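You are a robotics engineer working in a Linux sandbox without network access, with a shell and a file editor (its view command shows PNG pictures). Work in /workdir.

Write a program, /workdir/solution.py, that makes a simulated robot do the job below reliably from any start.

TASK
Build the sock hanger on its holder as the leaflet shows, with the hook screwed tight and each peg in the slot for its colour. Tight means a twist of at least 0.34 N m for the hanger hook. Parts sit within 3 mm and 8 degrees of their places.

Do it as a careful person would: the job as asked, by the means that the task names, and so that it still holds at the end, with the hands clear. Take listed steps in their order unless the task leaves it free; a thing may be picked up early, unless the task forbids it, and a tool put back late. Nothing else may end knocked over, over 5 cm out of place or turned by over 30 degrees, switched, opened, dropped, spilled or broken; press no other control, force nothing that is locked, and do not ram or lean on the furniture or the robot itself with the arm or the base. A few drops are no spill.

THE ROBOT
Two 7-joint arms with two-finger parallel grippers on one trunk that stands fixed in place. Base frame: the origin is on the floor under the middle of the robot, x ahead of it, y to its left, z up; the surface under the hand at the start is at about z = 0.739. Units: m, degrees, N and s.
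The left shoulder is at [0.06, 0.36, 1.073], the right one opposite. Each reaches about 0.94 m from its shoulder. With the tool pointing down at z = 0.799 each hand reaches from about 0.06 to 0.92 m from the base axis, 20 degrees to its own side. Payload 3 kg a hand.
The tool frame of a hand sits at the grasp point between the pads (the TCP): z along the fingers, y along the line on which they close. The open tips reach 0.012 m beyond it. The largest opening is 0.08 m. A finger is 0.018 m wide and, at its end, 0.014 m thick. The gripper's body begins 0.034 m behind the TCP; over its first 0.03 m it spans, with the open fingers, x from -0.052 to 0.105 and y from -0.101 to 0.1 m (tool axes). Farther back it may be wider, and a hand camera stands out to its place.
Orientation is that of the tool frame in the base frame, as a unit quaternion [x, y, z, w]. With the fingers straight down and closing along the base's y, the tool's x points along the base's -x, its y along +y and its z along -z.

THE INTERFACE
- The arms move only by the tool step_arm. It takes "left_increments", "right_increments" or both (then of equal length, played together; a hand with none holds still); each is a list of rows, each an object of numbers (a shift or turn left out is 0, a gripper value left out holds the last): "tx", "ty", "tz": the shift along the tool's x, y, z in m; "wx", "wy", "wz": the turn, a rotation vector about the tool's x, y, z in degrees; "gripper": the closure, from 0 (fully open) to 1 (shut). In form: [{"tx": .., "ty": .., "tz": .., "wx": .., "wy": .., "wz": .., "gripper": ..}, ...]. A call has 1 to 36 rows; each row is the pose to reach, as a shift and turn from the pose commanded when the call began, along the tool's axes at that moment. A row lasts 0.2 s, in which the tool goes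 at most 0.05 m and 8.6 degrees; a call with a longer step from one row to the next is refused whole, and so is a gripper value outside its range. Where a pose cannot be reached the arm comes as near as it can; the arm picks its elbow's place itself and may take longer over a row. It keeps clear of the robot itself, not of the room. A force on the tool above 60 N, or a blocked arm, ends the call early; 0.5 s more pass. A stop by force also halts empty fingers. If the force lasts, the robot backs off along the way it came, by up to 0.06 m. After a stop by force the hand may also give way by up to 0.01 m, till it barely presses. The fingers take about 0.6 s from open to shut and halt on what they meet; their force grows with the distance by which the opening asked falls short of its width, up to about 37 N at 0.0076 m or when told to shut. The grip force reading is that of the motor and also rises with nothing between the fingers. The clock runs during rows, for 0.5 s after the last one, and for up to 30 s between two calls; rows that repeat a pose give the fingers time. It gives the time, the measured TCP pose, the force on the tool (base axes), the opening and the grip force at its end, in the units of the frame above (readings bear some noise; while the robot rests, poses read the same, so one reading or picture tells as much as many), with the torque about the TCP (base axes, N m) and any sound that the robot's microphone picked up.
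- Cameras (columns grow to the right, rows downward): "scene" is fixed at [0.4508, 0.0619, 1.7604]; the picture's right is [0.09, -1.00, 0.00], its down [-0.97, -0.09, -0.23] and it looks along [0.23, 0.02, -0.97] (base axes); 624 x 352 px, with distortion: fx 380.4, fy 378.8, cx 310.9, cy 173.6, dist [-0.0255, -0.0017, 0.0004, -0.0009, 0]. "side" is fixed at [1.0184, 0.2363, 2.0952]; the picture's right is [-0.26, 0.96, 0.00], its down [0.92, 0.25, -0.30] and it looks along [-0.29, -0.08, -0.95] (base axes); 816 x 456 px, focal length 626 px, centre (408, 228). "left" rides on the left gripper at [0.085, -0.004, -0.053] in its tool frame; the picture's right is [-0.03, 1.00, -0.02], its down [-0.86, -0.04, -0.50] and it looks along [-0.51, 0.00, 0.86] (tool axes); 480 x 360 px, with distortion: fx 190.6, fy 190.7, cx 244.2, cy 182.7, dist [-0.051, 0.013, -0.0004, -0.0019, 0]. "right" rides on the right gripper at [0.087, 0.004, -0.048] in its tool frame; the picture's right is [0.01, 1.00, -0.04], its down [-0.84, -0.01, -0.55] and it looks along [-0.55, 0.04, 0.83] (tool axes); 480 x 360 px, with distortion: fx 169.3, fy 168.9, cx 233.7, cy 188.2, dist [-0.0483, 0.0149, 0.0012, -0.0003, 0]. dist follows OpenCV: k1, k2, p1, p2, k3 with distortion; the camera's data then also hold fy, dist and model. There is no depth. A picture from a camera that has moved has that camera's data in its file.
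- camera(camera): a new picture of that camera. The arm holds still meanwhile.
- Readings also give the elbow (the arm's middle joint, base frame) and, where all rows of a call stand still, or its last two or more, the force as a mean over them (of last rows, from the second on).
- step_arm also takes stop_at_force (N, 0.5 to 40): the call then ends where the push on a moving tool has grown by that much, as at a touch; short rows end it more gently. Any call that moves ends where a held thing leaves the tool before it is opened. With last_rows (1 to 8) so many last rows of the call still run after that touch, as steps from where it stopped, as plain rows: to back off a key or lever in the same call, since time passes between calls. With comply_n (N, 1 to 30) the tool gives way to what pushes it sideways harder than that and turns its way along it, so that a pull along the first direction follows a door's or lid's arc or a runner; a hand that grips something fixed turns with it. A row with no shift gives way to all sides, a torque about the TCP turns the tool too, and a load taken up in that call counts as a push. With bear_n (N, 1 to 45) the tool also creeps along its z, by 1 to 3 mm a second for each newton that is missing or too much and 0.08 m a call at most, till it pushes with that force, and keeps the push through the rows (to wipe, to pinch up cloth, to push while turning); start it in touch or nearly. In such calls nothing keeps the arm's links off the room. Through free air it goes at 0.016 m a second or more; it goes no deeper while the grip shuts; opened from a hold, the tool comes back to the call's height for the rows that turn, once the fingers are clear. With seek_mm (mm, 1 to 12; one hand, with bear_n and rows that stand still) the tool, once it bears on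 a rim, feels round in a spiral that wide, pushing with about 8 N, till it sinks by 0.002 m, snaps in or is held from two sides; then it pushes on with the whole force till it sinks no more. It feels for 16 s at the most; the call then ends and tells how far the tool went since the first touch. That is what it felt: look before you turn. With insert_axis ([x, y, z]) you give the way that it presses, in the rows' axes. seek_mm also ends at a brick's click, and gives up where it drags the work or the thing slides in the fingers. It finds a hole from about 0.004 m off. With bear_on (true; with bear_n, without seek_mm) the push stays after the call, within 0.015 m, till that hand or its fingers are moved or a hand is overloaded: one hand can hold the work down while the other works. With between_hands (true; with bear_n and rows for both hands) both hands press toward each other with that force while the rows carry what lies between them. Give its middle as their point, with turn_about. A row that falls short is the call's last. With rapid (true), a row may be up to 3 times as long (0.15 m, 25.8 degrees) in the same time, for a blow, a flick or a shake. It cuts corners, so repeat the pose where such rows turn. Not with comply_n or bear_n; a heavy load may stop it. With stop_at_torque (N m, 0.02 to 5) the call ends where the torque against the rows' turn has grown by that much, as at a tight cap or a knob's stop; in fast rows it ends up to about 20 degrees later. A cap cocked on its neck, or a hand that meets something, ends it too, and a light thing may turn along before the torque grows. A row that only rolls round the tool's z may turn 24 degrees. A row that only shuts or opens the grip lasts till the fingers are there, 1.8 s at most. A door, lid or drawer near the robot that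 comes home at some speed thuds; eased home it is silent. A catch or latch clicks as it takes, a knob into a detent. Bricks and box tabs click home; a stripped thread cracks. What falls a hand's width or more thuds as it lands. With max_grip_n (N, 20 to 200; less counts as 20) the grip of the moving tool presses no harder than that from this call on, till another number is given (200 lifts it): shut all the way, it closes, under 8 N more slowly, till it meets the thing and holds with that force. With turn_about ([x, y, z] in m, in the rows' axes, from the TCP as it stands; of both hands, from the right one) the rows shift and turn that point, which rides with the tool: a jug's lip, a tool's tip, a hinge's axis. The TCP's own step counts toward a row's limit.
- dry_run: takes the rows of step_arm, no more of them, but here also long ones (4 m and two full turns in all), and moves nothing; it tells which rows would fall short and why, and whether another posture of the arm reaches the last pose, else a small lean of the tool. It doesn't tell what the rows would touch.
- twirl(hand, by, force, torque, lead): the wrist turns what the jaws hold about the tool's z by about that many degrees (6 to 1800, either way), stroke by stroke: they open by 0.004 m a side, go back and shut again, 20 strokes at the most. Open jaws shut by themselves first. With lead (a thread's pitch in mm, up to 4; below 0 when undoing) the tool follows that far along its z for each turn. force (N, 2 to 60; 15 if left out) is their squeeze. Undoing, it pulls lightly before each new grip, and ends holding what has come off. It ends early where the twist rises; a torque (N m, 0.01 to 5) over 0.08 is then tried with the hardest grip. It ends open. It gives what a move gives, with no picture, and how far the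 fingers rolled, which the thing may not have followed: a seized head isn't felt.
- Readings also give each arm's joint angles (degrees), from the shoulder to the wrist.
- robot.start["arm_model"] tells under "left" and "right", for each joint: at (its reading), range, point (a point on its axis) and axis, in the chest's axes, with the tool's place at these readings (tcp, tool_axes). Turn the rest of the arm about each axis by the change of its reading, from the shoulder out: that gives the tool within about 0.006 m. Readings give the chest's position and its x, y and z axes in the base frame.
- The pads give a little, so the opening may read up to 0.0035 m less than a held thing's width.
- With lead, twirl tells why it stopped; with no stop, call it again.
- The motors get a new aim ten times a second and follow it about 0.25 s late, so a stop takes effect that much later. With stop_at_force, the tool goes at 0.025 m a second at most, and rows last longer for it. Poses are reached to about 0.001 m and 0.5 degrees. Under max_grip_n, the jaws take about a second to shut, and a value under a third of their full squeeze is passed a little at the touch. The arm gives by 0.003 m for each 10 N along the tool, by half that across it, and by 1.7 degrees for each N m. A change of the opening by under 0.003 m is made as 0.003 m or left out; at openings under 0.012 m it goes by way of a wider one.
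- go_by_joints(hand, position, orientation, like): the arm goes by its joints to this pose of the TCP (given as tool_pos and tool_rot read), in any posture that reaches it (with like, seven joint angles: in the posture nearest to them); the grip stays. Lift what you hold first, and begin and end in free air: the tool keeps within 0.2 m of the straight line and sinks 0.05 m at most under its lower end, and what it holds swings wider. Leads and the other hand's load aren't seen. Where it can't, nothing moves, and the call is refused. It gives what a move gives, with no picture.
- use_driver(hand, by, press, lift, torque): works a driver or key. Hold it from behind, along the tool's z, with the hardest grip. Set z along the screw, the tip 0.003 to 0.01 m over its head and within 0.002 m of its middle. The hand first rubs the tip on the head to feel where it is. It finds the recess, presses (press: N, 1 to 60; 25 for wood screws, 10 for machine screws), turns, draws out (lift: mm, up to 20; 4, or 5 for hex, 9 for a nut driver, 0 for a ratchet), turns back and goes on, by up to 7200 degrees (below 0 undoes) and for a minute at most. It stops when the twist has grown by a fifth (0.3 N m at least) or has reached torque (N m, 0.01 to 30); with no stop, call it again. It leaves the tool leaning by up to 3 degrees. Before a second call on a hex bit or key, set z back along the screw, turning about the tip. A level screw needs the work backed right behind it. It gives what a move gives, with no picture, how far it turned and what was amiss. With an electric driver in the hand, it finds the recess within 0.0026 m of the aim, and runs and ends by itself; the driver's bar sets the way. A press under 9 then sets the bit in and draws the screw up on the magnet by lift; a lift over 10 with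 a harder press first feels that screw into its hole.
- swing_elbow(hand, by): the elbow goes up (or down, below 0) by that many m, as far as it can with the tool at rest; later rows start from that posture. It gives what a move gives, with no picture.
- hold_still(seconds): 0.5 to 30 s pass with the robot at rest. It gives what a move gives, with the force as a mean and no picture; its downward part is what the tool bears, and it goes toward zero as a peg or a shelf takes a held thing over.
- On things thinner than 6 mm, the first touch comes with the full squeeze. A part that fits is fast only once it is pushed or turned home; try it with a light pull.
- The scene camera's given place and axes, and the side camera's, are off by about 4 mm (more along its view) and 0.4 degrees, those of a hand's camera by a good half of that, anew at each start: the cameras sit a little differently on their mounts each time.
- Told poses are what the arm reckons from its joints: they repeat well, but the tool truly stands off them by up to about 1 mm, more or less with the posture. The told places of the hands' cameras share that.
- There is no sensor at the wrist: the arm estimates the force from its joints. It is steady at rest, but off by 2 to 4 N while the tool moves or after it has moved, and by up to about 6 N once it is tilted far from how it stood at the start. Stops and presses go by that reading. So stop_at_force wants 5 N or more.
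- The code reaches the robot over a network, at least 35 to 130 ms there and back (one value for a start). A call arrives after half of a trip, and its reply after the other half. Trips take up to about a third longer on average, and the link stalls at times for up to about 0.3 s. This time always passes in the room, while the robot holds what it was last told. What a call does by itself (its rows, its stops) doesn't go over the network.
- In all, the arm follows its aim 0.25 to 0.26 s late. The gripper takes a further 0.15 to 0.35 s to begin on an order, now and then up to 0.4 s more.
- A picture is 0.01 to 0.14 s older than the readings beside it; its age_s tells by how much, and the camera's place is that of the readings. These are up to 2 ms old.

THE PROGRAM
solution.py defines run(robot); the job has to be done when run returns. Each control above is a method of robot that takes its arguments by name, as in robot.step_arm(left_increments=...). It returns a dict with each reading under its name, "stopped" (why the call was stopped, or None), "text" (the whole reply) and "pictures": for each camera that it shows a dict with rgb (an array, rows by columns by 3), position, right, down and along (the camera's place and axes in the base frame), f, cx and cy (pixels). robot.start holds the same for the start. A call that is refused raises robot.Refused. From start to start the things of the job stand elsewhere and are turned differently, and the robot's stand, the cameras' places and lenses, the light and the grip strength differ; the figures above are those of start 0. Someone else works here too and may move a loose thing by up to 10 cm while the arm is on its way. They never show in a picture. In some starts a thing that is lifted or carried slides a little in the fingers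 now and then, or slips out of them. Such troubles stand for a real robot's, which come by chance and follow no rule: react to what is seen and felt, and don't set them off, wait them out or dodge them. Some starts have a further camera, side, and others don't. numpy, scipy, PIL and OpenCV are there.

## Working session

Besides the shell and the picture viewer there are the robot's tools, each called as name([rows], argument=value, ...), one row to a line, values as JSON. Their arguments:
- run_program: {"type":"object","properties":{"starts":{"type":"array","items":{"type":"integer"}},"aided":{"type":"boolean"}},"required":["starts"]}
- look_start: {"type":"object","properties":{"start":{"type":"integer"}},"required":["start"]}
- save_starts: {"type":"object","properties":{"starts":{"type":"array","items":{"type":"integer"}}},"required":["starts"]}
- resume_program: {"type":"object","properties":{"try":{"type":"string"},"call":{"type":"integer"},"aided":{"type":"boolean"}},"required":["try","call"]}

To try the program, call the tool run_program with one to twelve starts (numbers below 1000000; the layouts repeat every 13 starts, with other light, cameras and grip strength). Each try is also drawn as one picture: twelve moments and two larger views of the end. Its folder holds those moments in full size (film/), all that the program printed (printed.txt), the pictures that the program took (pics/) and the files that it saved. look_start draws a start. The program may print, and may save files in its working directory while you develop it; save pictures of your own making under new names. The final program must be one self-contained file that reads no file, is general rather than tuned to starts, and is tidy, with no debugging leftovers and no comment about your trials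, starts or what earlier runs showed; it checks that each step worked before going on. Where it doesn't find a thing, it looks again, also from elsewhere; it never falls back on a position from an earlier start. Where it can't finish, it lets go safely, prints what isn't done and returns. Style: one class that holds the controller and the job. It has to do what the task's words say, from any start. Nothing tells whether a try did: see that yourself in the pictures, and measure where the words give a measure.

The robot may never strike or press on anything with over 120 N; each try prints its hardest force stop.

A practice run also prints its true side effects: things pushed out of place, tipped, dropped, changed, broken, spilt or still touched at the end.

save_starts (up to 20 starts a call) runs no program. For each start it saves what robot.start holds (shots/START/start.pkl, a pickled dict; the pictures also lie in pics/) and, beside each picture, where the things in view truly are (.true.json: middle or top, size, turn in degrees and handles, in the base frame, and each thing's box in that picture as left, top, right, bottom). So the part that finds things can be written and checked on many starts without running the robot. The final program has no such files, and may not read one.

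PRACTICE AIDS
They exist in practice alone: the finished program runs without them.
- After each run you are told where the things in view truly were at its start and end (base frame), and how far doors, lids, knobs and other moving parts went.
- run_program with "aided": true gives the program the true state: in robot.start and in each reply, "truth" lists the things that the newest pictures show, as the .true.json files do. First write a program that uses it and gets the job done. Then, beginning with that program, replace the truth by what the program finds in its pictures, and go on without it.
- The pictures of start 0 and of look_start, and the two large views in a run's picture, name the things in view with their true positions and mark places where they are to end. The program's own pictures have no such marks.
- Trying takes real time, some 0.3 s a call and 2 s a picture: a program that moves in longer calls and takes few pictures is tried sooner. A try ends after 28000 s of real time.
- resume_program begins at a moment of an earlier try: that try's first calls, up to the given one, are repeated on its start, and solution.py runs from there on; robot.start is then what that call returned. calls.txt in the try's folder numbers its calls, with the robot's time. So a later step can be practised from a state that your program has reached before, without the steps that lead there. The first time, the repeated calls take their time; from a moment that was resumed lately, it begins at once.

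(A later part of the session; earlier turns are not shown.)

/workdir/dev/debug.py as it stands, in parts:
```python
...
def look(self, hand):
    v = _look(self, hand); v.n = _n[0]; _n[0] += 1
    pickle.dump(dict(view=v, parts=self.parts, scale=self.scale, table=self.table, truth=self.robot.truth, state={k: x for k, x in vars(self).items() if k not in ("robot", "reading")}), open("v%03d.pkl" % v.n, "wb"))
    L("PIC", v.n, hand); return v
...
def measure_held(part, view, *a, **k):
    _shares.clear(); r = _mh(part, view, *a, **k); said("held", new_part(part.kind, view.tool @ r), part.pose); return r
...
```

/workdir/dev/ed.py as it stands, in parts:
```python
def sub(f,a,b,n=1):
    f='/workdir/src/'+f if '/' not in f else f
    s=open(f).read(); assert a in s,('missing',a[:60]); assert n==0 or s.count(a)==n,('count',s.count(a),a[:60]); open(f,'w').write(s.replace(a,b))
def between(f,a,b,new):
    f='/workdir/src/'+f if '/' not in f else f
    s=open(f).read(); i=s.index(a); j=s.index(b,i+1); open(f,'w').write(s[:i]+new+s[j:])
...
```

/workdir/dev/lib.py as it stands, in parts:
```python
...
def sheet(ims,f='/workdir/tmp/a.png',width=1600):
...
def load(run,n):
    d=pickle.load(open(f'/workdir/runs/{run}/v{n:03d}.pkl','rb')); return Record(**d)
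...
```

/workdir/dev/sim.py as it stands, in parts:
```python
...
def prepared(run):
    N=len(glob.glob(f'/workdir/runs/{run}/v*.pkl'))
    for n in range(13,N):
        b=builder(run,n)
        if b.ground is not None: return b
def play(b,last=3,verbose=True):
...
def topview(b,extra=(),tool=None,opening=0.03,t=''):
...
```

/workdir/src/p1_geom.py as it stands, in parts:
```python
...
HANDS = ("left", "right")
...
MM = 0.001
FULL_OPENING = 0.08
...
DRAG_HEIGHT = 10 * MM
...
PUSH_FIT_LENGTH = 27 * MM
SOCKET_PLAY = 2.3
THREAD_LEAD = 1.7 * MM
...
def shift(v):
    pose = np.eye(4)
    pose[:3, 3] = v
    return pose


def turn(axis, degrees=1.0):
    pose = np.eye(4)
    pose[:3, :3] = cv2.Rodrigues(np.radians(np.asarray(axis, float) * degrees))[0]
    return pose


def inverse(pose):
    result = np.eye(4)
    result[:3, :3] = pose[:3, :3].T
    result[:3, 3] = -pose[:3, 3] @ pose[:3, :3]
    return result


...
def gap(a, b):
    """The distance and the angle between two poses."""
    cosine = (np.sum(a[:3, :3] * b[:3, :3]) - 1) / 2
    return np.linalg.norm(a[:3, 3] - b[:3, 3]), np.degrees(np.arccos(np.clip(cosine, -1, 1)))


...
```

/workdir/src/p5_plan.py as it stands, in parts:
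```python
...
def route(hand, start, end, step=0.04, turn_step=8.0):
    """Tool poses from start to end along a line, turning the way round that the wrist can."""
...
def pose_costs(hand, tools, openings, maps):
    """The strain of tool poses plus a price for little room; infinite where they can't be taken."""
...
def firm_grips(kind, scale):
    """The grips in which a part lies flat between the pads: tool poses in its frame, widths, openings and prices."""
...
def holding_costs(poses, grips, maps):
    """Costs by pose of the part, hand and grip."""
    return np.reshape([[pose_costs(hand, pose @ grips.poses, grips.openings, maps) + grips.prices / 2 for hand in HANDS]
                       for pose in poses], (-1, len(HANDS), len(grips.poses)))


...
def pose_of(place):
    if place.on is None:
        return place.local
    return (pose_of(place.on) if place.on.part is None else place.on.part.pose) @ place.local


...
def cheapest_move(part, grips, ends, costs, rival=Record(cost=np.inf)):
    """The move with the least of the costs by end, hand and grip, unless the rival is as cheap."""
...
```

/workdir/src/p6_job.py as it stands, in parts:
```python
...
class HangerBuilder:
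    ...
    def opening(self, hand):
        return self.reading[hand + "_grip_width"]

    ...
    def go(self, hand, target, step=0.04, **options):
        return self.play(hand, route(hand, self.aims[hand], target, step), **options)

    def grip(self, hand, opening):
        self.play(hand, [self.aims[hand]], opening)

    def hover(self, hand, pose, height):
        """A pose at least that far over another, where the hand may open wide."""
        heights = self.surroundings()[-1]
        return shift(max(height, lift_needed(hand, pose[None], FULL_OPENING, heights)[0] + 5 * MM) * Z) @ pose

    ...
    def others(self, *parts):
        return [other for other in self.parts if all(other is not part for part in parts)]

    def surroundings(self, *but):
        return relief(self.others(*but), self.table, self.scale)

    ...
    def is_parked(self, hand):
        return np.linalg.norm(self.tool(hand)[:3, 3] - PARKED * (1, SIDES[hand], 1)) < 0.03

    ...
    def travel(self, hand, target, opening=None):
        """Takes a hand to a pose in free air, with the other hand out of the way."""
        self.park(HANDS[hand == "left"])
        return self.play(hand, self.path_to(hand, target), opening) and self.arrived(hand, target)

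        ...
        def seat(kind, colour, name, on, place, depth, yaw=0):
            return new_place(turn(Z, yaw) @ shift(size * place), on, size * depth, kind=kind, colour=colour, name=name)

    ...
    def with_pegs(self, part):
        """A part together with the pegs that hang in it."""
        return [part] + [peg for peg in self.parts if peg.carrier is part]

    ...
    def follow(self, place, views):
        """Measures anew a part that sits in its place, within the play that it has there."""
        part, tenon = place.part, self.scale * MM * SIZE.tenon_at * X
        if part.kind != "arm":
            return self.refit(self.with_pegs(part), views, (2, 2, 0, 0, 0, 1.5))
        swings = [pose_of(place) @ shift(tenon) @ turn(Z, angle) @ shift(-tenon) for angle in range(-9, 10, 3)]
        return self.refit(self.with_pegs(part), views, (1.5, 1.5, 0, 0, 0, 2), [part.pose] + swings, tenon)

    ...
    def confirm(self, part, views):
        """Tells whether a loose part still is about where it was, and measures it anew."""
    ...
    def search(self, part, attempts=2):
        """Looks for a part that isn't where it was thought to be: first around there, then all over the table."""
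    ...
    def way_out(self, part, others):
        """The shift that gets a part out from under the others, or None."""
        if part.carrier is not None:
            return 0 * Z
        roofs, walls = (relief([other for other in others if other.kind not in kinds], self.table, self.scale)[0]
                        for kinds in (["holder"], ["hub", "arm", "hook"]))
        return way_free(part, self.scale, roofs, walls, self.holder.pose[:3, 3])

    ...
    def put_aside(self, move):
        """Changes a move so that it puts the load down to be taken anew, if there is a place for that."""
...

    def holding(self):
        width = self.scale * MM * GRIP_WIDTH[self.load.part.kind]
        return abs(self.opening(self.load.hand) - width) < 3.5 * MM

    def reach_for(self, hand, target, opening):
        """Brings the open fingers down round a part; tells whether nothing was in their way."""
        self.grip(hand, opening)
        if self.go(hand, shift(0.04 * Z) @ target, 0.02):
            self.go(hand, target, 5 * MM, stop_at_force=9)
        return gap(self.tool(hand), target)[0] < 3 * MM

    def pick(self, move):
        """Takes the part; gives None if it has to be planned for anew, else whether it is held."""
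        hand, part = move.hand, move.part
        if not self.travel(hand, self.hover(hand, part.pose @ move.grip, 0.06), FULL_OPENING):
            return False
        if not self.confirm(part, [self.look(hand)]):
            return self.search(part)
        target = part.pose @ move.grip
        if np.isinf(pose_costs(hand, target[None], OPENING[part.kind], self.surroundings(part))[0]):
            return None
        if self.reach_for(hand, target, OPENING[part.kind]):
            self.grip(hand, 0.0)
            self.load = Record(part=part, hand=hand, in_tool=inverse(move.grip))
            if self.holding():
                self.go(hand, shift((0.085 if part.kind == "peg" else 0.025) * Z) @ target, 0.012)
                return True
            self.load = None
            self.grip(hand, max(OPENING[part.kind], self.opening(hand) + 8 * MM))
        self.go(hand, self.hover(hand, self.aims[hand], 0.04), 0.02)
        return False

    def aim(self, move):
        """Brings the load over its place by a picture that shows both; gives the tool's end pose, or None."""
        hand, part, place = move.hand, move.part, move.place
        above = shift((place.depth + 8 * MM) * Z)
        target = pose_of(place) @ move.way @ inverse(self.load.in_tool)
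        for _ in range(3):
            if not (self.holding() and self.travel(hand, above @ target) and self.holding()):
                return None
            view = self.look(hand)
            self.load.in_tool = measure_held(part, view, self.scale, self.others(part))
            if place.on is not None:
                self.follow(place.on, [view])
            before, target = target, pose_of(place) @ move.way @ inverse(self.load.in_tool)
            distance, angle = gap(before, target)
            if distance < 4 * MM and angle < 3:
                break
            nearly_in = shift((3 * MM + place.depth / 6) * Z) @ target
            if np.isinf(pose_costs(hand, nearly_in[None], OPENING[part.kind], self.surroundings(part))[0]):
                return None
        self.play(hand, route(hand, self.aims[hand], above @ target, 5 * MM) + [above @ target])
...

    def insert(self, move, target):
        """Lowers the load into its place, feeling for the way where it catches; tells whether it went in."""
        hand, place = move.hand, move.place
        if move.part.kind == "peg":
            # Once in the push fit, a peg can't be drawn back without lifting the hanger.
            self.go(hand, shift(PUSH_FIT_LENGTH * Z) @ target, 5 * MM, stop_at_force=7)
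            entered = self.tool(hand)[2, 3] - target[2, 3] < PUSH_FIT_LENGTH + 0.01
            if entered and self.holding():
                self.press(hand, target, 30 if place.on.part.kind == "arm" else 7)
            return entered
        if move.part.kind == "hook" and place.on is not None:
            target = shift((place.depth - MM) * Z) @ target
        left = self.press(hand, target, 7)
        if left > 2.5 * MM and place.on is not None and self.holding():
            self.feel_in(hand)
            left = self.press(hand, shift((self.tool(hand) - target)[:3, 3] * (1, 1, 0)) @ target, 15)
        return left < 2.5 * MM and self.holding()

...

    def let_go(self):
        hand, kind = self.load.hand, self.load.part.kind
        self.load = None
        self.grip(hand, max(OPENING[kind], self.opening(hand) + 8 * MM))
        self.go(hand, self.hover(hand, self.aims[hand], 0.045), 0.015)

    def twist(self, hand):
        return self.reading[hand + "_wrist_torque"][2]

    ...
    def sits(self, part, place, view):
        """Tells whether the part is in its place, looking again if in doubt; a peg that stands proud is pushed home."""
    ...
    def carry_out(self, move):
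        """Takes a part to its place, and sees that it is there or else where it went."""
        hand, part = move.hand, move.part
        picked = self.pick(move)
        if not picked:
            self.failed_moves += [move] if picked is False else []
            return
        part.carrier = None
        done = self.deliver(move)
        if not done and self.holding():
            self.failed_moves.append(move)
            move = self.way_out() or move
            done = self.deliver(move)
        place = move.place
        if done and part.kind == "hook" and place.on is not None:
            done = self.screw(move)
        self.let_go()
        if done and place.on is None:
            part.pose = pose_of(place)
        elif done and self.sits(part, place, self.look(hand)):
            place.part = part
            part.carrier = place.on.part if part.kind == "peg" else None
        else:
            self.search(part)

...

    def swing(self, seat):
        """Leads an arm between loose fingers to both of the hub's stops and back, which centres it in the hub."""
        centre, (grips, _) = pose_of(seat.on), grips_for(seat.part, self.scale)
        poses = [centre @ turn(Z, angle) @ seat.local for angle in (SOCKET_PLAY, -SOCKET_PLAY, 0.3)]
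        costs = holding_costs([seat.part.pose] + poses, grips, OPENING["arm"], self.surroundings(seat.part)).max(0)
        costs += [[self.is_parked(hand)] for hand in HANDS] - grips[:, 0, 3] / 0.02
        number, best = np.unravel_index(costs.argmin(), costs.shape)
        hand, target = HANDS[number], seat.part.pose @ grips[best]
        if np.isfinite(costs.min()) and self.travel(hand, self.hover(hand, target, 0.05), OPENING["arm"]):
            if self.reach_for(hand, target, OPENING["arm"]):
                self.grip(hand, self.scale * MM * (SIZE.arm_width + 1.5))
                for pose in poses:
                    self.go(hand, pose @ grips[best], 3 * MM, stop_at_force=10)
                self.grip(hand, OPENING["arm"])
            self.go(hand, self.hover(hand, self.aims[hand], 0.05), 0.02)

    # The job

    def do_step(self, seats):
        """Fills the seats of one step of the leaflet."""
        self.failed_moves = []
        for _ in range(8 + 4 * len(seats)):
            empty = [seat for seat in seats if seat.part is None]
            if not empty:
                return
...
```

```bash
cd /workdir; cat src/p4_find.py
```

```text
# ---------------------------------------------------------------------- finding things

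def white_balance(pictures):
    pixels = np.vstack([rgb[::2, ::2].reshape(-1, 3) for rgb in pictures]).astype(np.float32)
    pixels = pixels[pixels.max(1) < 250]
    white = np.median(pixels[pixels.min(1) >= np.percentile(pixels.min(1), 96)], axis=0)
    return white.mean() / white


def ramp(values, zero, one):
    return np.clip((values - zero) / (one - zero), 0, 1)


def colour_match(rgb, colour):
    """How well white-balanced pixels match a colour of the kit, from 0 to 1."""
    red, green, blue = np.moveaxis(np.log(rgb + 4), -1, 0)
    if colour == "teal":
        return ramp(green - red, 0.1, 0.35) * ramp(blue - green, 0.22, 0.12) * ramp(blue - green, -0.5, -0.3)
    if colour == "blue":
        return ramp(blue - red, 0.1, 0.35) * ramp(blue - green, 0.08, 0.2)
    if colour == "red":
        return ramp(red - green, 0.55, 0.8)
    if colour == "yellow":
        return ramp(green - blue, 0.5, 0.75) * ramp(red - green, 0.36, 0.22)
    return ramp(rgb.min(-1) / (rgb.max(-1) + 1), 0.62, 0.8)


def colour_map(view, colour, table):
    rgb = cv2.GaussianBlur(np.float32(view.rgb * view.balance), (0, 0), 0.6)
    match = colour_match(rgb, colour)
    pixels, shown = project(view, level_grid(table, 0.02)[8:-10])
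    if shown.any():
        ground = np.median(sample(rgb, pixels)[shown], axis=0)
        if colour == "white":
            match *= ramp(rgb.min(-1) / ground.min(), 1.15, 1.6)
        elif colour_match(ground, colour) > 0.1:
            match *= ramp(rgb.max(-1) / ground.max(), 1.15, 1.5)
    return match.astype(np.float32)


def level_grid(height, cell):
    x, y = np.meshgrid(*(np.arange(low, high, cell) for low, high in AREA.T), indexing="ij")
    return np.stack([x, y, np.full_like(x, height)], -1)


def edge_field(views, height, cell):
    """Edge directions on a level plane, as doubled-angle vectors averaged over the views."""
    grid = level_grid(height, cell)
    total, count = np.zeros(grid.shape[:2] + (2,), np.float32), np.full(grid.shape[:2], 0.05, np.float32)
    for view in views:
        pixels, shown = project(view, grid)
        flat = np.log(sample(view.rgb, pixels) + np.float32(20))
        dx, dy = (cv2.Sobel(flat, -1, *order) / 8 for order in ((0, 1), (1, 0)))
        field = np.stack([(dx * dx - dy * dy).sum(-1), 2 * (dx * dy).sum(-1)], -1)
        weight = shown * unit(camera_of(view)[:3, 3] - grid)[..., 2] ** 6
        total += field * (weight / ((dx * dx + dy * dy).sum(-1) + 0.04 ** 2))[..., None]
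        count += weight
    return cv2.GaussianBlur(total / count[..., None], (0, 0), 1.2)


def search_upright(body, views, table, scale, count, cell=2 * MM):
    """The likeliest poses of parts that stand on the table, by their level edges: (score, pose)."""
    points, tangents = [], []
    for part in body:
        shape = model(part.kind)
        on_top = shape.normals_a[:, 2] + shape.normals_b[:, 2] > 0.9
        points.append(apply(part.pose, scale * (shape.points + shape.radii[:, None]
                                                * (shape.normals_a + shape.normals_b))[on_top]))
        tangents.append(shape.tangents[on_top])
    points, tangents = np.vstack(points), np.vstack(tangents)
    upper = points[:, 2] > (points[:, 2].min() + points[:, 2].max()) / 2
    layers = [(layer, edge_field(views, table + points[layer, 2].mean(), cell)) for layer in (upper, ~upper)]
    half = int(np.linalg.norm(points[:, :2], axis=1).max() / cell) + 2
    yaws = np.arange(0, 360 / SYMMETRY[body[0].kind], 200 / half)
    scores = np.zeros((len(yaws),) + layers[0][1].shape[:2], np.float32)
    for (number, yaw), (layer, field) in product(enumerate(yaws), layers):
        cells = np.round(apply(turn(Z, yaw), points[layer])[:, :2] / cell).astype(int) + half
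        doubled = 2 * (np.arctan2(tangents[layer, 1], tangents[layer, 0]) + np.radians(yaw + 90))
        for channel, values in enumerate((np.cos(doubled), np.sin(doubled))):
            kernel = np.zeros((2 * half + 1,) * 2, np.float32)
            np.add.at(kernel, tuple(cells.T), values / len(points))
            scores[number] += cv2.filter2D(field[..., channel], -1, kernel, borderType=cv2.BORDER_CONSTANT)
    best, found = scores.max(0), []
    for _ in range(count):
        i, j = np.unravel_index(best.argmax(), best.shape)
        place = np.r_[AREA[0] + cell * np.array([i, j]), table]
        found.append((best[i, j], shift(place) @ turn(Z, yaws[scores[:, i, j].argmax()])))
        best[max(i - 12, 0):i + 13, max(j - 12, 0):j + 13] = -1
    return found


def silhouette(kind, pose, view, scale):
    """The part's filled outline in a picture, cropped, with the crop's first pixel."""
    shape = model(kind)
    pixels = project(view, apply(pose, scale * shape.corners))[0].clip(-200, 1000)
    corner = np.floor(pixels.min(0)).astype(int)
    mask = np.zeros(np.ceil(pixels.max(0) - corner).astype(int)[::-1] + 1, np.uint8)
    for piece in np.split(np.int32(16 * (pixels - corner)), shape.piece_ends):
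        cv2.fillConvexPoly(mask, cv2.convexHull(piece), 1, shift=4)
    return mask, corner


def crop(image, corner, size):
    """A window of an image, zero where it lies outside."""
    return cv2.warpAffine(image, np.float32([[1, 0, -corner[0]], [0, 1, -corner[1]]]),
                          (int(size[0]), int(size[1])), flags=cv2.INTER_NEAREST)


def evidence(view, colour, table, scale, known):
    """Per pixel: 1 where the colour shows, -1 where it doesn't, 0 where known things cover it."""
    match = 2 * colour_map(view, colour, table) - 1
    for part in known:
        if project(view, apply(part.pose, scale * model(part.kind).corners))[1].any():
            mask, corner = silhouette(part.kind, part.pose, view, scale)
            covered = cv2.dilate(crop(mask, -corner, match.shape[::-1]), np.ones((3, 3))) > 0
            may_show = part.kind in ("holder", "rack") or part.colour not in (colour, None)
            match[covered] = match[covered].clip(-0.1, 1 if may_show else 0)
    for box in grown(finger_boxes(view.opening), 3 * MM) if view.tool is not None else ():
        pixels = project(view, apply(view.tool, list(product(*box.T))))[0]
        cv2.fillConvexPoly(match, cv2.convexHull(np.int32(pixels)), 0)
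    return match


def patches(view, match, table, smallest, largest):
    """The patches of a colour on the table whose areas (mm^2) are in range: (promise, place)."""
    _, labels, stats, centres = cv2.connectedComponentsWithStats(np.uint8(match > 0.2))
    places = on_level(view, centres, table + 0.015)
    local = apply(inverse(camera_of(view)), places)
    areas = stats[:, 4] * (local[:, 2] / MM / view.focal[0]) ** 2 * unit(local)[:, 2]
    inside = (places[:, :2] > AREA[0]).all(1) & (places[:, :2] < AREA[1]).all(1)
    whole = (stats[:, :2] > 0).all(1) & (stats[:, :2] + stats[:, 2:4] < match.shape[::-1]).all(1)
    promises = whole + np.bincount(labels.ravel(), match.ravel()) / stats[:, 4] * areas / (areas + 2 * smallest)
    return [(promises[n], places[n]) for n in range(1, len(areas)) if inside[n] and smallest < areas[n] < largest]


def silhouette_score(part, views, matches, scale):
    """The evidence under the part's outline, and the outline's area."""
    score = area = 0
    for view, match in zip(views, matches):
        mask, corner = silhouette(part.kind, part.pose, view, scale)
        under = crop(match, corner, mask.shape[::-1]) * mask
        score, area = score + under.sum(), area + np.abs(under).sum()
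    return score, max(area, 1)


def guesses(kind, view, match, place, table, scale, count):
    """The resting poses near a place whose outlines cover the evidence best."""
    margin = int(0.05 * view.focal[0] / np.linalg.norm(camera_of(view)[:3, 3] - place))
    found = []
    for rest, yaw in product(rests(kind), range(0, 360, 6 if kind == "arm" else 12)):
        part = new_part(kind, shift([*place[:2], table]) @ turn(Z, yaw) @ scaled(rest, scale))
        mask, corner = silhouette(kind, part.pose, view, scale)
        window = crop(match, corner - margin, np.array(mask.shape[::-1]) + 2 * margin)
        _, score, _, at = cv2.minMaxLoc(cv2.matchTemplate(window, np.float32(mask), cv2.TM_CCORR))
        middle = middle_of(part, scale)
        moved = on_level(view, project(view, middle)[0] + at - margin, middle[2])[0]
        found.append((score, shift(moved - middle) @ part.pose))
    chosen = []
    for _, pose in sorted(found, key=lambda entry: -entry[0]):
        if len(chosen) < count and all(gap(twin, other)[1] > 40 for other in chosen for twin in twins(kind, pose)):
            chosen.append(pose)
    return chosen


def twins(kind, pose):
    """The poses in which a part looks the same."""
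    return [pose @ turn(Z, 360 * n / SYMMETRY[kind]) for n in range(SYMMETRY[kind])]


def look_alikes(part):
    """Poses that a fit can mistake for one another: an arm slid along itself or turned end for end."""
    slides = product((0, 180), (0, -7, 7, -14, 14)) if part.kind == "arm" else [(0, 0)]
    return [part.pose @ turn(Z, yaw) @ shift(x * MM * X) for yaw, x in slides]


def best_match(candidates, views, matches, scale, known):
    """Fits each of the guessed parts to the pictures, and gives the one that explains them best."""
    for part in candidates:
        lean = 8 if part.kind in ("hook", "peg") else 0
        fit([part], views, scale, (10, 10, 0.3, lean, lean, 10), (5, 4, 3), known)
        result = fit([part], views, scale, (3, 3, 1, lean, lean, 5), (3, 2, 2), known)
        score, area = silhouette_score(part, views, matches, scale)
        part.share, part.cover = result.share * (result.count > 30), score / area
        part.merit = max(score, 0) * part.share ** 2 * (1.2 if is_upright(part) else 1)
    return max(candidates, key=lambda part: part.merit)


def identify(kinds, views, matches, place, table, scale, known):
    """The part that best explains the patch at a place, or None."""
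    best = best_match([new_part(kind, pose) for kind in kinds for view, match in zip(views[:2], matches)
                       for pose in guesses(kind, view, match, place, table, scale, 6)], views, matches, scale, known)
    best = best_match([new_part(best.kind, pose) for pose in look_alikes(best)], views, matches, scale, known)
    if best.share < 0.55 or best.cover < 0.3:
        return None
    if is_upright(best):
        best.pose = levelled(shift((table - best.pose[2, 3]) * Z) @ best.pose)
    return best


def find_loose(kinds, colour, views, table, scale, known):
    """Looks for loose parts of one colour, at most one for each entry of kinds."""
    kinds, found, tried = list(kinds), [], []
    while kinds:
        matches = {id(view): evidence(view, colour, table, scale, known + found) for view in views}
        seeds = [seed for view in views
                 for seed in patches(view, matches[id(view)], table, 120 if "peg" in kinds else 450, 14000)]
        part = None
        for _, place in sorted(seeds, key=lambda seed: -seed[0]):
            if sum(np.linalg.norm(place - other) < 0.03 for other in tried) > 1 or len(tried) > 20:
                continue
            chosen = best_views(views, place, known, scale)
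            shown = [matches[id(view)] for view in chosen]
            there = [crop(match, project(view, place)[0] - 12, (25, 25)).max() > 0.5 for view, match in zip(chosen, shown)]
            if np.mean(there) > 0.6:
                part = identify(sorted(set(kinds)), chosen, shown, place, table, scale, known + found)
                if part is not None:
                    break
                tried.append(place)
        if part is None:
            break
        part.colour = colour
        found.append(part)
        kinds.remove(part.kind)
    return found


def find_holder(views):
    """The holder and the kit's scale, or None."""
    starts = [start for lift in (-0.008, 0, 0.008) for start in search_upright(
        [new_part("holder", np.eye(4))], views, TABLE_HEIGHT + lift, 1.0, 2)]
    results = []
    for _, pose in sorted(starts, key=lambda start: -start[0])[:3]:
        holder = new_part("holder", pose)
        mounts = {hand: np.eye(4) for hand in HANDS}
        copies = [Record(**{**vars(view), "mount": mounts[view.hand]}) for view in views]
        result = fit([holder], copies, 1.0, (10, 10, 10, 0, 0, 5), (5, 4, 4, 3, 3, 2, 2), calibrate=True)
        results.append(Record(holder=holder, mounts=mounts, **vars(result)))
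    best = max(results, key=lambda result: result.share)
    return best if best.share > 0.5 else None


def rack_places(rack_pose, scale):
    return [rack_pose @ shift(scale * MM * np.array([i * SIZE.rack_pitch, j * SIZE.rack_row, SIZE.rack_top]))
            for i, j in product((-1, 0, 1), (-0.5, 0.5))]


def find_racks(views, table, scale):
    """The two racks, each as a list of the rack and its six pegs."""
    def loaded(pose):
        rack = new_part("rack", pose)
        return [rack] + [new_part("peg", place, carrier=rack) for place in rack_places(pose, scale)]

    candidates, racks = [], []
    for _, pose in search_upright(loaded(np.eye(4)), views, table, scale, 6):
        body = loaded(pose)
        chosen = best_views(views, middle_of(body[0], scale), [], scale)
        candidates.append((fit(body, chosen, scale, (5, 5, 0, 0, 0, 4), (6, 4, 3, 2, 2)).share, body))
    for share, body in sorted(candidates, key=lambda candidate: -candidate[0]):
        if share > 0.55 and all(gap(body[0].pose, other[0].pose)[0] > 0.09 for other in racks):
            racks.append(body)
    return racks[:2]


def refind_rack(body, views, table, scale, known):
    """Finds a rack with its pegs again after it has been moved; tells whether it did."""
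    was = body[0].pose
    alone = [new_part(part.kind, inverse(was) @ part.pose) for part in body]
    taken = [part.pose for part in known if part.kind == "rack" and part is not body[0]]
    for _, pose in search_upright(alone, views, table, scale, 6):
        pose = min(twins("rack", pose), key=lambda twin: gap(twin, was)[1])
        trial = [new_part(part.kind, pose @ part.pose) for part in alone]
        if (all(gap(pose, other)[0] > 0.08 for other in taken)
                and fit(trial, views, scale, (5, 5, 0, 0, 0, 4), (6, 4, 3, 2, 2)).share > 0.6):
            for part, found in zip(body, trial):
                part.pose = found.pose
            return True
    return False


def measure_held(part, view, scale, others):
    """The pose in the tool of a part between the fingers; it may have slid or turned on the pads."""
    best = 0.45, part.pose
    slides = sorted(product((0, -6, 6), (0, -4, 5), (0, -10, 10, -20, 20)), key=np.linalg.norm)
    for x, z, pitch in slides:
        trial = new_part(part.kind, view.tool @ shift(MM * (x * X + z * Z)) @ turn(Y, pitch) @ inverse(view.tool) @ part.pose)
        result = fit([trial], [view], scale, (1.5, 0.5, 1.5, 0.05, 3, 0.1), (6, 4, 3, 2, 2), others, view.tool)
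        if result.share > best[0] + 0.05:
            best = result.share, trial.pose
        if best[0] > 0.7:
            break
    return inverse(view.tool) @ best[1]


def find_leaflet(views, table, scale, known):
    """The leaflet, found as a white sheet of its width that stands on the table, or None."""
    half, lean = SIZE.sheet_width / 2, turn(Y, SIZE.sheet_lean)
    across = np.linspace(12 - half, half - 12, 9)
    inside = [(0, y, 10) for y in across] + [(0, side * (half - 12), z) for side in (-1, 1) for z in (30, 60, 90)]
    outside = [(0, y, -12) for y in across] + [(0, side * (half + 14), z) for side in (-1, 1) for z in (10, 30, 50)]
    poses = np.array([shift((x, y, table)) @ turned for turned in [turn(Z, yaw) @ lean for yaw in range(-18, 19, 3)]
                      for x in np.arange(0.76, 1.14, 0.01) for y in np.arange(-0.4, 0.5, 0.015)])
    points = placed(poses, MM * np.array(inside + outside))
    total, count = 0, 0.5
    for view in views:
        pixels, shown = project(view, points)
        total, count = total + shown * sample(evidence(view, "white", table, scale, known), pixels), count + shown
    scores = (total / count) @ np.repeat((1, -1), len(inside)) / (2 * len(inside))
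    leaflet = new_part("leaflet", poses[scores.argmax()])
    fit([leaflet], views, 1.0, (20, 0, 0, 0, 0, 4), (6, 5, 4, 3, 2), known, leaflet.pose @ inverse(lean))
    return leaflet if scores.max() > 0.3 else None


def colour_at(views, point, parts, scale):
    """The white-balanced colour of a point in the nearest view that shows it, or None."""
    patch = point + 2 * MM * np.array([X, Y, -X, -Y, 0 * X])
    for view in sorted(views, key=lambda view: np.linalg.norm(camera_of(view)[:3, 3] - point)):
        if in_sight(view, patch, parts, scale).all():
            return np.median(sample(view.rgb, project(view, patch)[0]), axis=0) * view.balance
    return None


def tint_of(rgb):
    logs = np.log(np.asarray(rgb) + 4.0)
    return logs - logs.mean(-1, keepdims=True)


def nearest_colour(rgb):
    """The peg colour that a sample shows, or None if it is too pale."""
    strength, name = max((tint_of(rgb) @ unit(tint), name) for name, tint in PEG_TINTS.items())
    return name if strength > 0.15 else None


def share_out_colours(samples):
    """Names the colours of samples that hold equally many of each peg colour."""
    tints = tint_of(samples)
    names = list(PEG_TINTS) * (len(samples) // len(PEG_TINTS))
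    wanted = np.array([PEG_TINTS[name] for name in names])
    costs = np.linalg.norm((tints - tints.mean(0))[:, None] - (wanted - wanted.mean(0)), axis=-1) ** 2
    return [names[n] for n in linear_sum_assignment(costs)[1]]


def read_plan(view, leaflet):
    """The pegs' colours from the hub outward in the leaflet's view from above, or None."""
    sideways, upward = np.meshgrid(np.arange(-110, 111), np.arange(-55, 76))
    sheet = PLAN_VIEW + MM * np.stack([0 * upward, sideways, upward], -1)
    flat = np.float32(sample(view.rgb, project(view, apply(leaflet.pose, sheet))[0]))
    tints = tint_of(flat) - np.median(tint_of(flat[:, 70:150]), axis=(0, 1))
    teal = cv2.GaussianBlur(tints[..., 1] - tints[..., 0], (0, 0), 6) * (np.abs(sideways) < 45) * (np.abs(upward) < 20)
    hub = np.array(np.unravel_index(teal.argmax(), teal.shape)[::-1])
    diagonals = unit(list(product((-1, 1), repeat=2)))
    radii = (SIZE.hub_hole_at - SIZE.tenon_at + SIZE.slot_first + SIZE.slot_pitch * np.arange(3))[:, None, None]
    tints, readings = cv2.GaussianBlur(np.float32(tints), (0, 0), 1.5), []
    for size, order in product(np.arange(0.34, 0.45, 0.005), permutations(PEG_TINTS)):
        dots = sample(tints, hub + size * radii * diagonals).mean(1)
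        wanted = np.array([PEG_TINTS[name] for name in order])
        readings.append((np.sum(dots * unit(wanted - wanted.mean(0))), order))
    score, order = max(readings)
    return order if teal.max() > 0.2 and score > 0.2 else None
```

```bash
cd /workdir; cat dev/debug.py dev/sim.py dev/lib.py dev/ed.py; ls; ls dev
```

```text
# ======== DEV ONLY ========
import pickle, time, copy, traceback
np.set_printoptions(precision=4, suppress=True, linewidth=200)
_log = open("log.txt", "w"); _depth = [0]; _B = [None]; _n = [0]
def L(*a):
    print("  " * _depth[0] + " ".join(str(x) for x in a), file=_log, flush=True)
def ps(p):
    return "(%.1f %.1f %.1f|y%.1f t%.1f)" % (*(p[:3, 3] * 1000), heading(p[:3, 0]), min(angle_between(p[:3, 2], Z), 999))
def brief(x):
    if isinstance(x, np.ndarray): return ps(x) if x.shape == (4, 4) else (str(x) if x.size < 7 else "arr")
    if isinstance(x, Record):
        if hasattr(x, "rgb"): return "view%s" % getattr(x, "n", "")
        if hasattr(x, "name"): return x.name
        if hasattr(x, "depth"): return "station"
        if hasattr(x, "grip"): return "move[%.1f %s %s grip%s end%s final=%s]" % (x.cost, x.hand, brief(x.part), ps(x.grip), ps(pose_of(x.place) @ x.way), getattr(x.place, "name", "station"))
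        if hasattr(x, "kind"): return "%s/%s%s" % (x.kind, getattr(x, "colour", ""), ps(x.pose))
        return str({k: brief(v) for k, v in vars(x).items()})
    if isinstance(x, (list, tuple)): return "[" + ",".join(brief(y) for y in x) + "]" if len(x) < 7 and not (len(x) > 2 and hasattr(x[0], "kind")) else "[%d]" % len(x)
    if isinstance(x, float): return "%.4g" % x
    return str(x)
def wrap(name):
    f = getattr(HangerBuilder, name)
    def g(self, *a, **k):
        L(name, *[brief(x) for x in a], *["%s=%s" % (x, brief(y)) for x, y in k.items()]); _depth[0] += 1; t = time.process_time()
        try: r = f(self, *a, **k)
        finally: _depth[0] -= 1
        t = time.process_time() - t
        if r is not None or t > 2: L("=" + name, brief(r), "cpu%.1f" % t if t > 2 else "")
        return r
    setattr(HangerBuilder, name, g)
QUIET = set("__init__ tool opening play go rise others surroundings path_to arrived look plan hover with_pegs stations refit park grip holding free_parts built twist is_parked relax follow shows_colour".split())
for _name, _f in list(vars(HangerBuilder).items()):
    if callable(_f) and _name not in QUIET: wrap(_name)
_look = HangerBuilder.look
def look(self, hand):
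    v = _look(self, hand); v.n = _n[0]; _n[0] += 1
    pickle.dump(dict(view=v, parts=self.parts, scale=self.scale, table=self.table, truth=self.robot.truth, state={k: x for k, x in vars(self).items() if k not in ("robot", "reading")}), open("v%03d.pkl" % v.n, "wb"))
    L("PIC", v.n, hand); return v
HangerBuilder.look = look
_fit = fit
def fit(body, views, scale, freedom, *a, **k):
    import sys
    p0 = body[0].pose.copy(); r = _fit(body, views, scale, freedom, *a, **k)
    _shares.append((r.share, r.count))
    if k.get("calibrate") and "self" in sys._getframe(1).f_locals:
        L("fit", body[0].kind, len(body), "share %.2f n%d" % (r.share, r.count), "d", (1000 * (body[0].pose - p0)[:3, 3]).round(1), rotation_of(body[0].pose @ inverse(p0)).round(1), ps(body[0].pose), true_of(body[0]))
        if k.get("calibrate"): L("scale %.4f" % r.scale, [((m[:3, 3] * 1000).round(1), rotation_of(m).round(2)) for m in _B[0].mounts.values()])
    return r
_shares = []
def said(name, part, p0):
    L(name, part.kind, "%.2f n%d /%d" % (*max(_shares), len(_shares)), "d", (1000 * (part.pose - p0)[:3, 3]).round(1), rotation_of(part.pose @ inverse(p0)).round(1), ps(part.pose), true_of(part))
_refit = HangerBuilder.refit
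def refit(self, body, *a, **k):
    p0 = body[0].pose.copy(); _shares.clear(); r = _refit(self, body, *a, **k); said("refit", body[0], p0); return r
HangerBuilder.refit = refit
_mh = measure_held
def measure_held(part, view, *a, **k):
    _shares.clear(); r = _mh(part, view, *a, **k); said("held", new_part(part.kind, view.tool @ r), part.pose); return r
def true_of(part):
    T = [x for x in _B[0].robot.truth or [] if part.kind in x["name"]]
    if not T: return ""
    c = _B[0].scale * model(part.kind).corners; c = apply(part.pose, (c.min(0) + c.max(0)) / 2)
    x = min(T, key=lambda x: np.linalg.norm(x["centre"] - c))
    return "TRUE d%s y%s t%s" % ((1000 * (x["centre"] - c)).round(1), x.get("yaw"), x.get("tilt"))
class Proxy:
    def __init__(s, r): s.r = r; s.start = r.start; s.Refused = r.Refused; s.truth = None; s.n = 0
    def __getattr__(s, name):
        def f(**k):
            d = getattr(s.r, name)(**k); s.n += 1
            if name == "camera": s.truth = d.get("truth"); return d
            if name == "dry_run": L("#%d dry" % s.n, d["text"][:150]); return d
            hs = [h for h in HANDS if h + "_increments" in k or k.get("hand") == h]
            for h in hs:
                rows = k.get(h + "_increments", [{}]); o = {a: b for a, b in k.items() if "increments" not in a}
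                L("#%d %s %s %dr" % (s.n, name if name != "step_arm" else "", h[0], len(rows)), "g%.0f" % (80 - 80 * rows[-1]["gripper"]) if "gripper" in rows[-1] else "", o or "",
                  (1000 * np.array(d[h + "_tool_pos"])).round(1), "F", d[h + "_ft_force"], "Tz", d[h + "_wrist_torque"][2], "w%.1f/%.0f" % (1000 * d[h + "_grip_width"], d[h + "_gripper_force"]),
                  "q", np.int32(d[h + "_joint angles"]), "t%.0f" % d["time_s"], ("STOP " + d["stopped"]) if d["stopped"] else "",
                  {a: b for a, b in d.items() if a not in s.start and "mean force" not in a and a != "truth" and "joints allow" not in a} or "")
            return d
        return f
def run(robot):
    b = _B[0] = HangerBuilder(Proxy(robot))
    try: b.build()
    except Exception: L(traceback.format_exc()); print(traceback.format_exc()[-200:])
def restore(self, run, n):
    d = pickle.load(open("/workdir/runs/%s/v%03d.pkl" % (run, n), "rb"))
    if "state" in d:
        self.__dict__.update(d["state"])
        for p in self.parts:
            if not hasattr(p, "carrier"): p.carrier = p.rack
        return
    v = d["view"]; self.parts, self.scale, self.table = d["parts"], d["scale"], d["table"]
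    self.mounts[v.hand][:] = v.mount; self.balances[v.hand][:] = v.balance; self.holder = self.parts[0]
"""teleport simulation of the planner: sim.py RUN... | sim.py rand FIRST COUNT"""
from lib import *
def prepared(run):
    N=len(glob.glob(f'/workdir/runs/{run}/v*.pkl'))
    for n in range(13,N):
        b=builder(run,n)
        if b.ground is not None: return b
def play(b,last=3,verbose=True):
    steps=b.lay_out(['yellow','blue','red']); b.seats=sum(steps,[]); out=[]; t=time.time(); ok=True
    for seats in steps[:last]:
        for _ in range(12):
            empty=[s for s in seats if s.part is None]
            if not empty: break
            m=b.next_move(empty)
            if m is None: break
            w=b.way_out(m.part,b.others(m.part)); m.part.pose=pose_of(m.place)@(m.way if m.part.kind!='peg' else np.eye(4)); m.part.carrier=None
            if m.place.on is not None:
                m.place.part=m.part
                if m.part.kind=='peg': m.part.carrier=m.place.on.part
            out.append('%s%s%s%.0f%s'%(m.part.kind[:2],m.hand[0].upper(),'~' if m.rough else '',m.cost,('' if hasattr(m.place,'name') else '>')+('x' if w.any() else '')))
        if any(s.part is None for s in seats):
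            ok=False; out.append('FAIL '+' '.join(ps(p.pose) for p in b.others(*b.built('hub','arm','hook','peg')) if p.kind in ('hub','arm','hook'))); break
    print(' '.join(out),'[%.0fs]'%(time.time()-t),flush=True); return ok
if __name__=='__main__':
    for run in sys.argv[2:]:
        print(run[-7:],end=' '); play(prepared(run),int(sys.argv[1]))
def topview(b,extra=(),tool=None,opening=0.03,t=''):
    h=relief(b.parts+list(extra),b.table,b.scale)[0]-b.table
    im=cv2.applyColorMap(np.uint8(np.clip(h/0.12,0,1)*255),cv2.COLORMAP_TURBO)[...,::-1].copy(); im[h<1e-3]=40
    cv2.polylines(im,[cv2.convexHull(np.int32(cells_of(b.ground)[:,::-1]))],True,(120,120,120))
    for s in (1,-1):
        for r in (796,880): cv2.circle(im,tuple(np.int32(cells_of(SHOULDER*(1,s,1))[::-1]).tolist()),r,(90,90,160))
    if tool is not None:
        p,sp,_=hand_points(); p=apply(tool,p+np.outer(sp*opening,Y))
        for c in np.int32(cells_of(p)): cv2.circle(im,(int(c[1]),int(c[0])),1,(255,255,255),-1)
    return label(cv2.resize(im[80:640,250:1330][::-1,::-1],None,fx=.48,fy=.48,interpolation=cv2.INTER_AREA),t)
import glob,pickle,sys,os,json,time
sys.path.insert(0,'/workdir/dev')
for _f in sorted(glob.glob('/workdir/src/p*.py')): exec(compile(open(_f).read(),_f,'exec'))
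np.set_printoptions(precision=4,suppress=True,linewidth=170)
def lview(f,mounts,opening=0.08):
    d=pickle.load(open(f,'rb')); r=d['r']
    st=pickle.load(open('/workdir/shots/%s/start.pkl'%f.split('_start')[1].split('/')[0],'rb'))
    v=make_view(d)
    for h in HANDS:
        if st['pictures'][h]['f']==d['f']:
            T=shift(st[h+'_tool_pos']); T[:3,:3]=Rotation.from_quat(st[h+'_tool_rot']).as_matrix()
            v=make_view(d,h,v.told@inverse(make_view(st['pictures'][h]).told)@T,opening,mounts.setdefault(h,np.eye(4)))
    v.r=r; v.name=f; return v
def overlay(v,parts,scale,zoom=3,crop=True,others=None,size=None):
    im=cv2.resize(v.rgb,None,fx=zoom,fy=zoom,interpolation=cv2.INTER_CUBIC); allp=[]
    for p in parts:
        P,T,_=outline(p,v,scale,parts if others is None else others)
        if len(P)==0: continue
        o,s,_=find_edges(v,P,T,3); px=(project(v,P)[0]+0.5)*zoom-0.5; allp.append(px)
        for q,a,b in zip(px,o,s): cv2.circle(im,tuple(np.round(q).astype(int)),1,(0,255,0) if abs(a)<0.7 and b>3 else (255,0,0),-1)
    if crop and allp:
        px=np.vstack(allp); lo=np.maximum(px.min(0)-12*zoom,0).astype(int); hi=(px.max(0)+12*zoom).astype(int)
        im=im[lo[1]:hi[1],lo[0]:hi[0]]
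    if size and max(im.shape[:2])>size: k=size/max(im.shape[:2]); im=cv2.resize(im,None,fx=k,fy=k,interpolation=cv2.INTER_AREA)
    return im[::-1,::-1].copy() if v.hand else im
def sheet(ims,f='/workdir/tmp/a.png',width=1600):
    rows=[[]]
    for i in ims:
        if rows[-1] and sum(j.shape[1]+3 for j in rows[-1])+i.shape[1]>width: rows.append([])
        rows[-1].append(i)
    rs=[]
    for r in rows:
        H=max(i.shape[0] for i in r); rs.append(np.hstack([np.pad(i,((0,H-i.shape[0]),(0,3),(0,0))) for i in r]))
    W=max(i.shape[1] for i in rs)
    cv2.imwrite(f,np.vstack([np.pad(i,((0,3),(0,W-i.shape[1]),(0,0))) for i in rs])[...,::-1])
def label(im,t):
    im=np.ascontiguousarray(im); cv2.putText(im,str(t),(3,13),0,0.42,(0,0,0),3); cv2.putText(im,str(t),(3,13),0,0.42,(255,255,0),1); return im
def load(run,n):
    d=pickle.load(open(f'/workdir/runs/{run}/v{n:03d}.pkl','rb')); return Record(**d)
def survey_views(run,count=13):
    st=load(run,count+1).state
    V=[load(run,n).view for n in range(count)]
    for v in V: v.mount=st['mounts'][v.hand]; v.balance=st['balances'][v.hand]
    return V,Record(**st)
def builder(run,n=-1):
    if n<0: n+=len(glob.glob(f'/workdir/runs/{run}/v*.pkl'))
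    d=load(run,n); b=HangerBuilder.__new__(HangerBuilder); b.__dict__.update(d.state); b.view=d.view; b.truth=d.truth; return b
def ps(p): return "(%.1f %.1f %.1f|y%.1f t%.1f)" % (*(p[:3, 3] * 1000), heading(p[:3, 0]), angle_between(p[:3, 2], Z))
def sub(f,a,b,n=1):
    f='/workdir/src/'+f if '/' not in f else f
    s=open(f).read(); assert a in s,('missing',a[:60]); assert n==0 or s.count(a)==n,('count',s.count(a),a[:60]); open(f,'w').write(s.replace(a,b))
def between(f,a,b,new):
    f='/workdir/src/'+f if '/' not in f else f
    s=open(f).read(); i=s.index(a); j=s.index(b,i+1); open(f,'w').write(s[:i]+new+s[j:])
G,S,V,F,P,J='p1_geom.py p2_shapes.py p3_vision.py p4_find.py p5_plan.py p6_job.py'.split()
dev
log.txt
pics
runs
shots
solution.py
src
src_v015
start0
tmp
base.py
bundle.py
c1.py
cam.py
debug.py
dry.py
e1.py
e2.py
e3.py
e4.py
ed.py
lg
lib.py
m1.py
m2.py
m3.py
m4.py
mont.py
ortho.py
setsize.py
sim.py
sv.py
t1.py
t2.py
t3.py
t4.py
t5.py
tr.py
x.py
yaws.py
```

```bash
cd /workdir; cat > tmp/e.py <<'EOF'
import sys; sys.path.insert(0,'/workdir/dev')
from ed import *
between(J,'    def holding(self):','    def reach_for(','''    def holding(self):
        return self.opening(self.load.hand) > 2.5 * MM

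''')
between(J,'    def pick(self, move):','    def insert(','''    def pick(self, move):
        """Takes the part; gives None if it has to be planned for anew, else whether it is held."""
        hand, part = move.hand, move.part
        if not self.travel(hand, self.hover(hand, part.pose @ move.grip, 0.06), FULL_OPENING):
            return False
        if not self.confirm(part, [self.look(hand)]):
            return self.search(part)
        target, way = part.pose @ move.grip, self.way_out(part, self.others(part))
        if way is None or np.isinf(pose_costs(hand, target[None], move.opening, self.surroundings(part))[0]):
            return None
        if self.reach_for(hand, target, move.opening):
            self.grip(hand, 0.0)
            self.load = Record(part=part, hand=hand, in_tool=inverse(move.grip))
            if self.holding() and (move.rough or abs(self.opening(hand) - move.width) < 3.5 * MM):
                if way.any():
                    self.go(hand, shift(DRAG_HEIGHT * Z) @ target, 5 * MM)
                    self.go(hand, shift(way) @ self.aims[hand], 5 * MM, stop_at_force=10)
                self.go(hand, shift((0.025 if part.carrier is None else 0.085) * Z) @ self.aims[hand], 0.012)
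                return True
        self.let_go(move)
        return False

    def aim(self, move):
        """Brings the load over its place by a picture that shows both; gives the tool's end pose, or None."""
        hand, part, place = move.hand, move.part, move.place
        above = shift((place.depth + (0.04 if move.rough else 8 * MM)) * Z)
        target = pose_of(place) @ move.way @ inverse(self.load.in_tool)
        for _ in range(3):
            if not (self.holding() and self.travel(hand, above @ target) and self.holding()):
                return None
            if move.rough:
                break
            view = self.look(hand)
            self.load.in_tool = measure_held(part, view, self.scale, self.others(part))
            if place.on is not None:
                self.follow(place.on, [view])
            before, target = target, pose_of(place) @ move.way @ inverse(self.load.in_tool)
            distance, angle = gap(before, target)
            if distance < 4 * MM and angle < 3:
                break
            nearly_in = shift((3 * MM + place.depth / 6) * Z) @ target
            if np.isinf(pose_costs(hand, nearly_in[None], move.opening, self.surroundings(part))[0]):
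                return None
        self.play(hand, route(hand, self.aims[hand], above @ target, 5 * MM) + [above @ target])
        return target if self.holding() else None

''')
between(J,'    def let_go(self):','    def twist(','''    def let_go(self, move):
        self.load = None
        if self.opening(move.hand) < move.opening - 2 * MM:
            self.grip(move.hand, max(move.opening, self.opening(move.hand) + 8 * MM))
        self.go(move.hand, self.hover(move.hand, self.aims[move.hand], 0.045), 0.015)

''')
sub(J,'''            move = self.way_out() or move
''','''            self.put_aside(move)
''')
sub(J,'''        self.let_go()
        if done and place.on is None:
            part.pose = pose_of(place)
        elif done and self.sits(''','''        self.let_go(move)
        if done and place.on is None and not move.rough:
            part.pose = pose_of(place)
        elif done and place.on is not None and self.sits(''')
between(J,'    def swing(self, seat):','    # The job','''    def swing(self, seat):
        """Leads an arm's end between loose fingers to both of the hub's stops and back, which centres it in the hub."""
        centre, grips = pose_of(seat.on), firm_grips("arm", self.scale)
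        poses = [centre @ turn(Z, angle) @ seat.local for angle in (SOCKET_PLAY, -SOCKET_PLAY, 0.3)]
        costs = holding_costs([seat.part.pose] + poses, grips, self.surroundings(*self.with_pegs(seat.part))).max(0)
        costs += [[self.is_parked(hand)] for hand in HANDS] + np.where(grips.poses[:, 0, 3] > 0.045, 0, np.inf)
        move = cheapest_move(seat.part, grips, [(seat, np.eye(4))], costs[None])
        if np.isinf(move.cost):
            return
        hand, target = move.hand, seat.part.pose @ move.grip
        if self.travel(hand, self.hover(hand, target, 0.05), move.opening):
            if self.reach_for(hand, target, move.opening):
                self.grip(hand, move.width + 1.5 * MM)
                for pose in poses:
                    self.go(hand, pose @ move.grip, 3 * MM, stop_at_force=10)
            self.let_go(move)

''')
sub(G,'SOCKET_PLAY = 2.3','SOCKET_PLAY = 2.85')
sub('/workdir/dev/debug.py','follow shows_colour"','follow shows_colour taking_costs hemmed_in_by way_out"')
EOF
python tmp/e.py; grep -n "OPENING\[\|GRIP_WIDTH\|grips_for" src/*.py
cat > dev/u1.py <<'EOF'
from sim import *
ims=[]
for r in range(13,25):
    if r==21: continue
    b=prepared('015_start%d'%r); ims.append(topview(b,t=r))
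sheet(ims)
EOF
cd dev; rm -f ../tmp/a.png; OMP_NUM_THREADS=1 python u1.py
```

```text
(no output)
```

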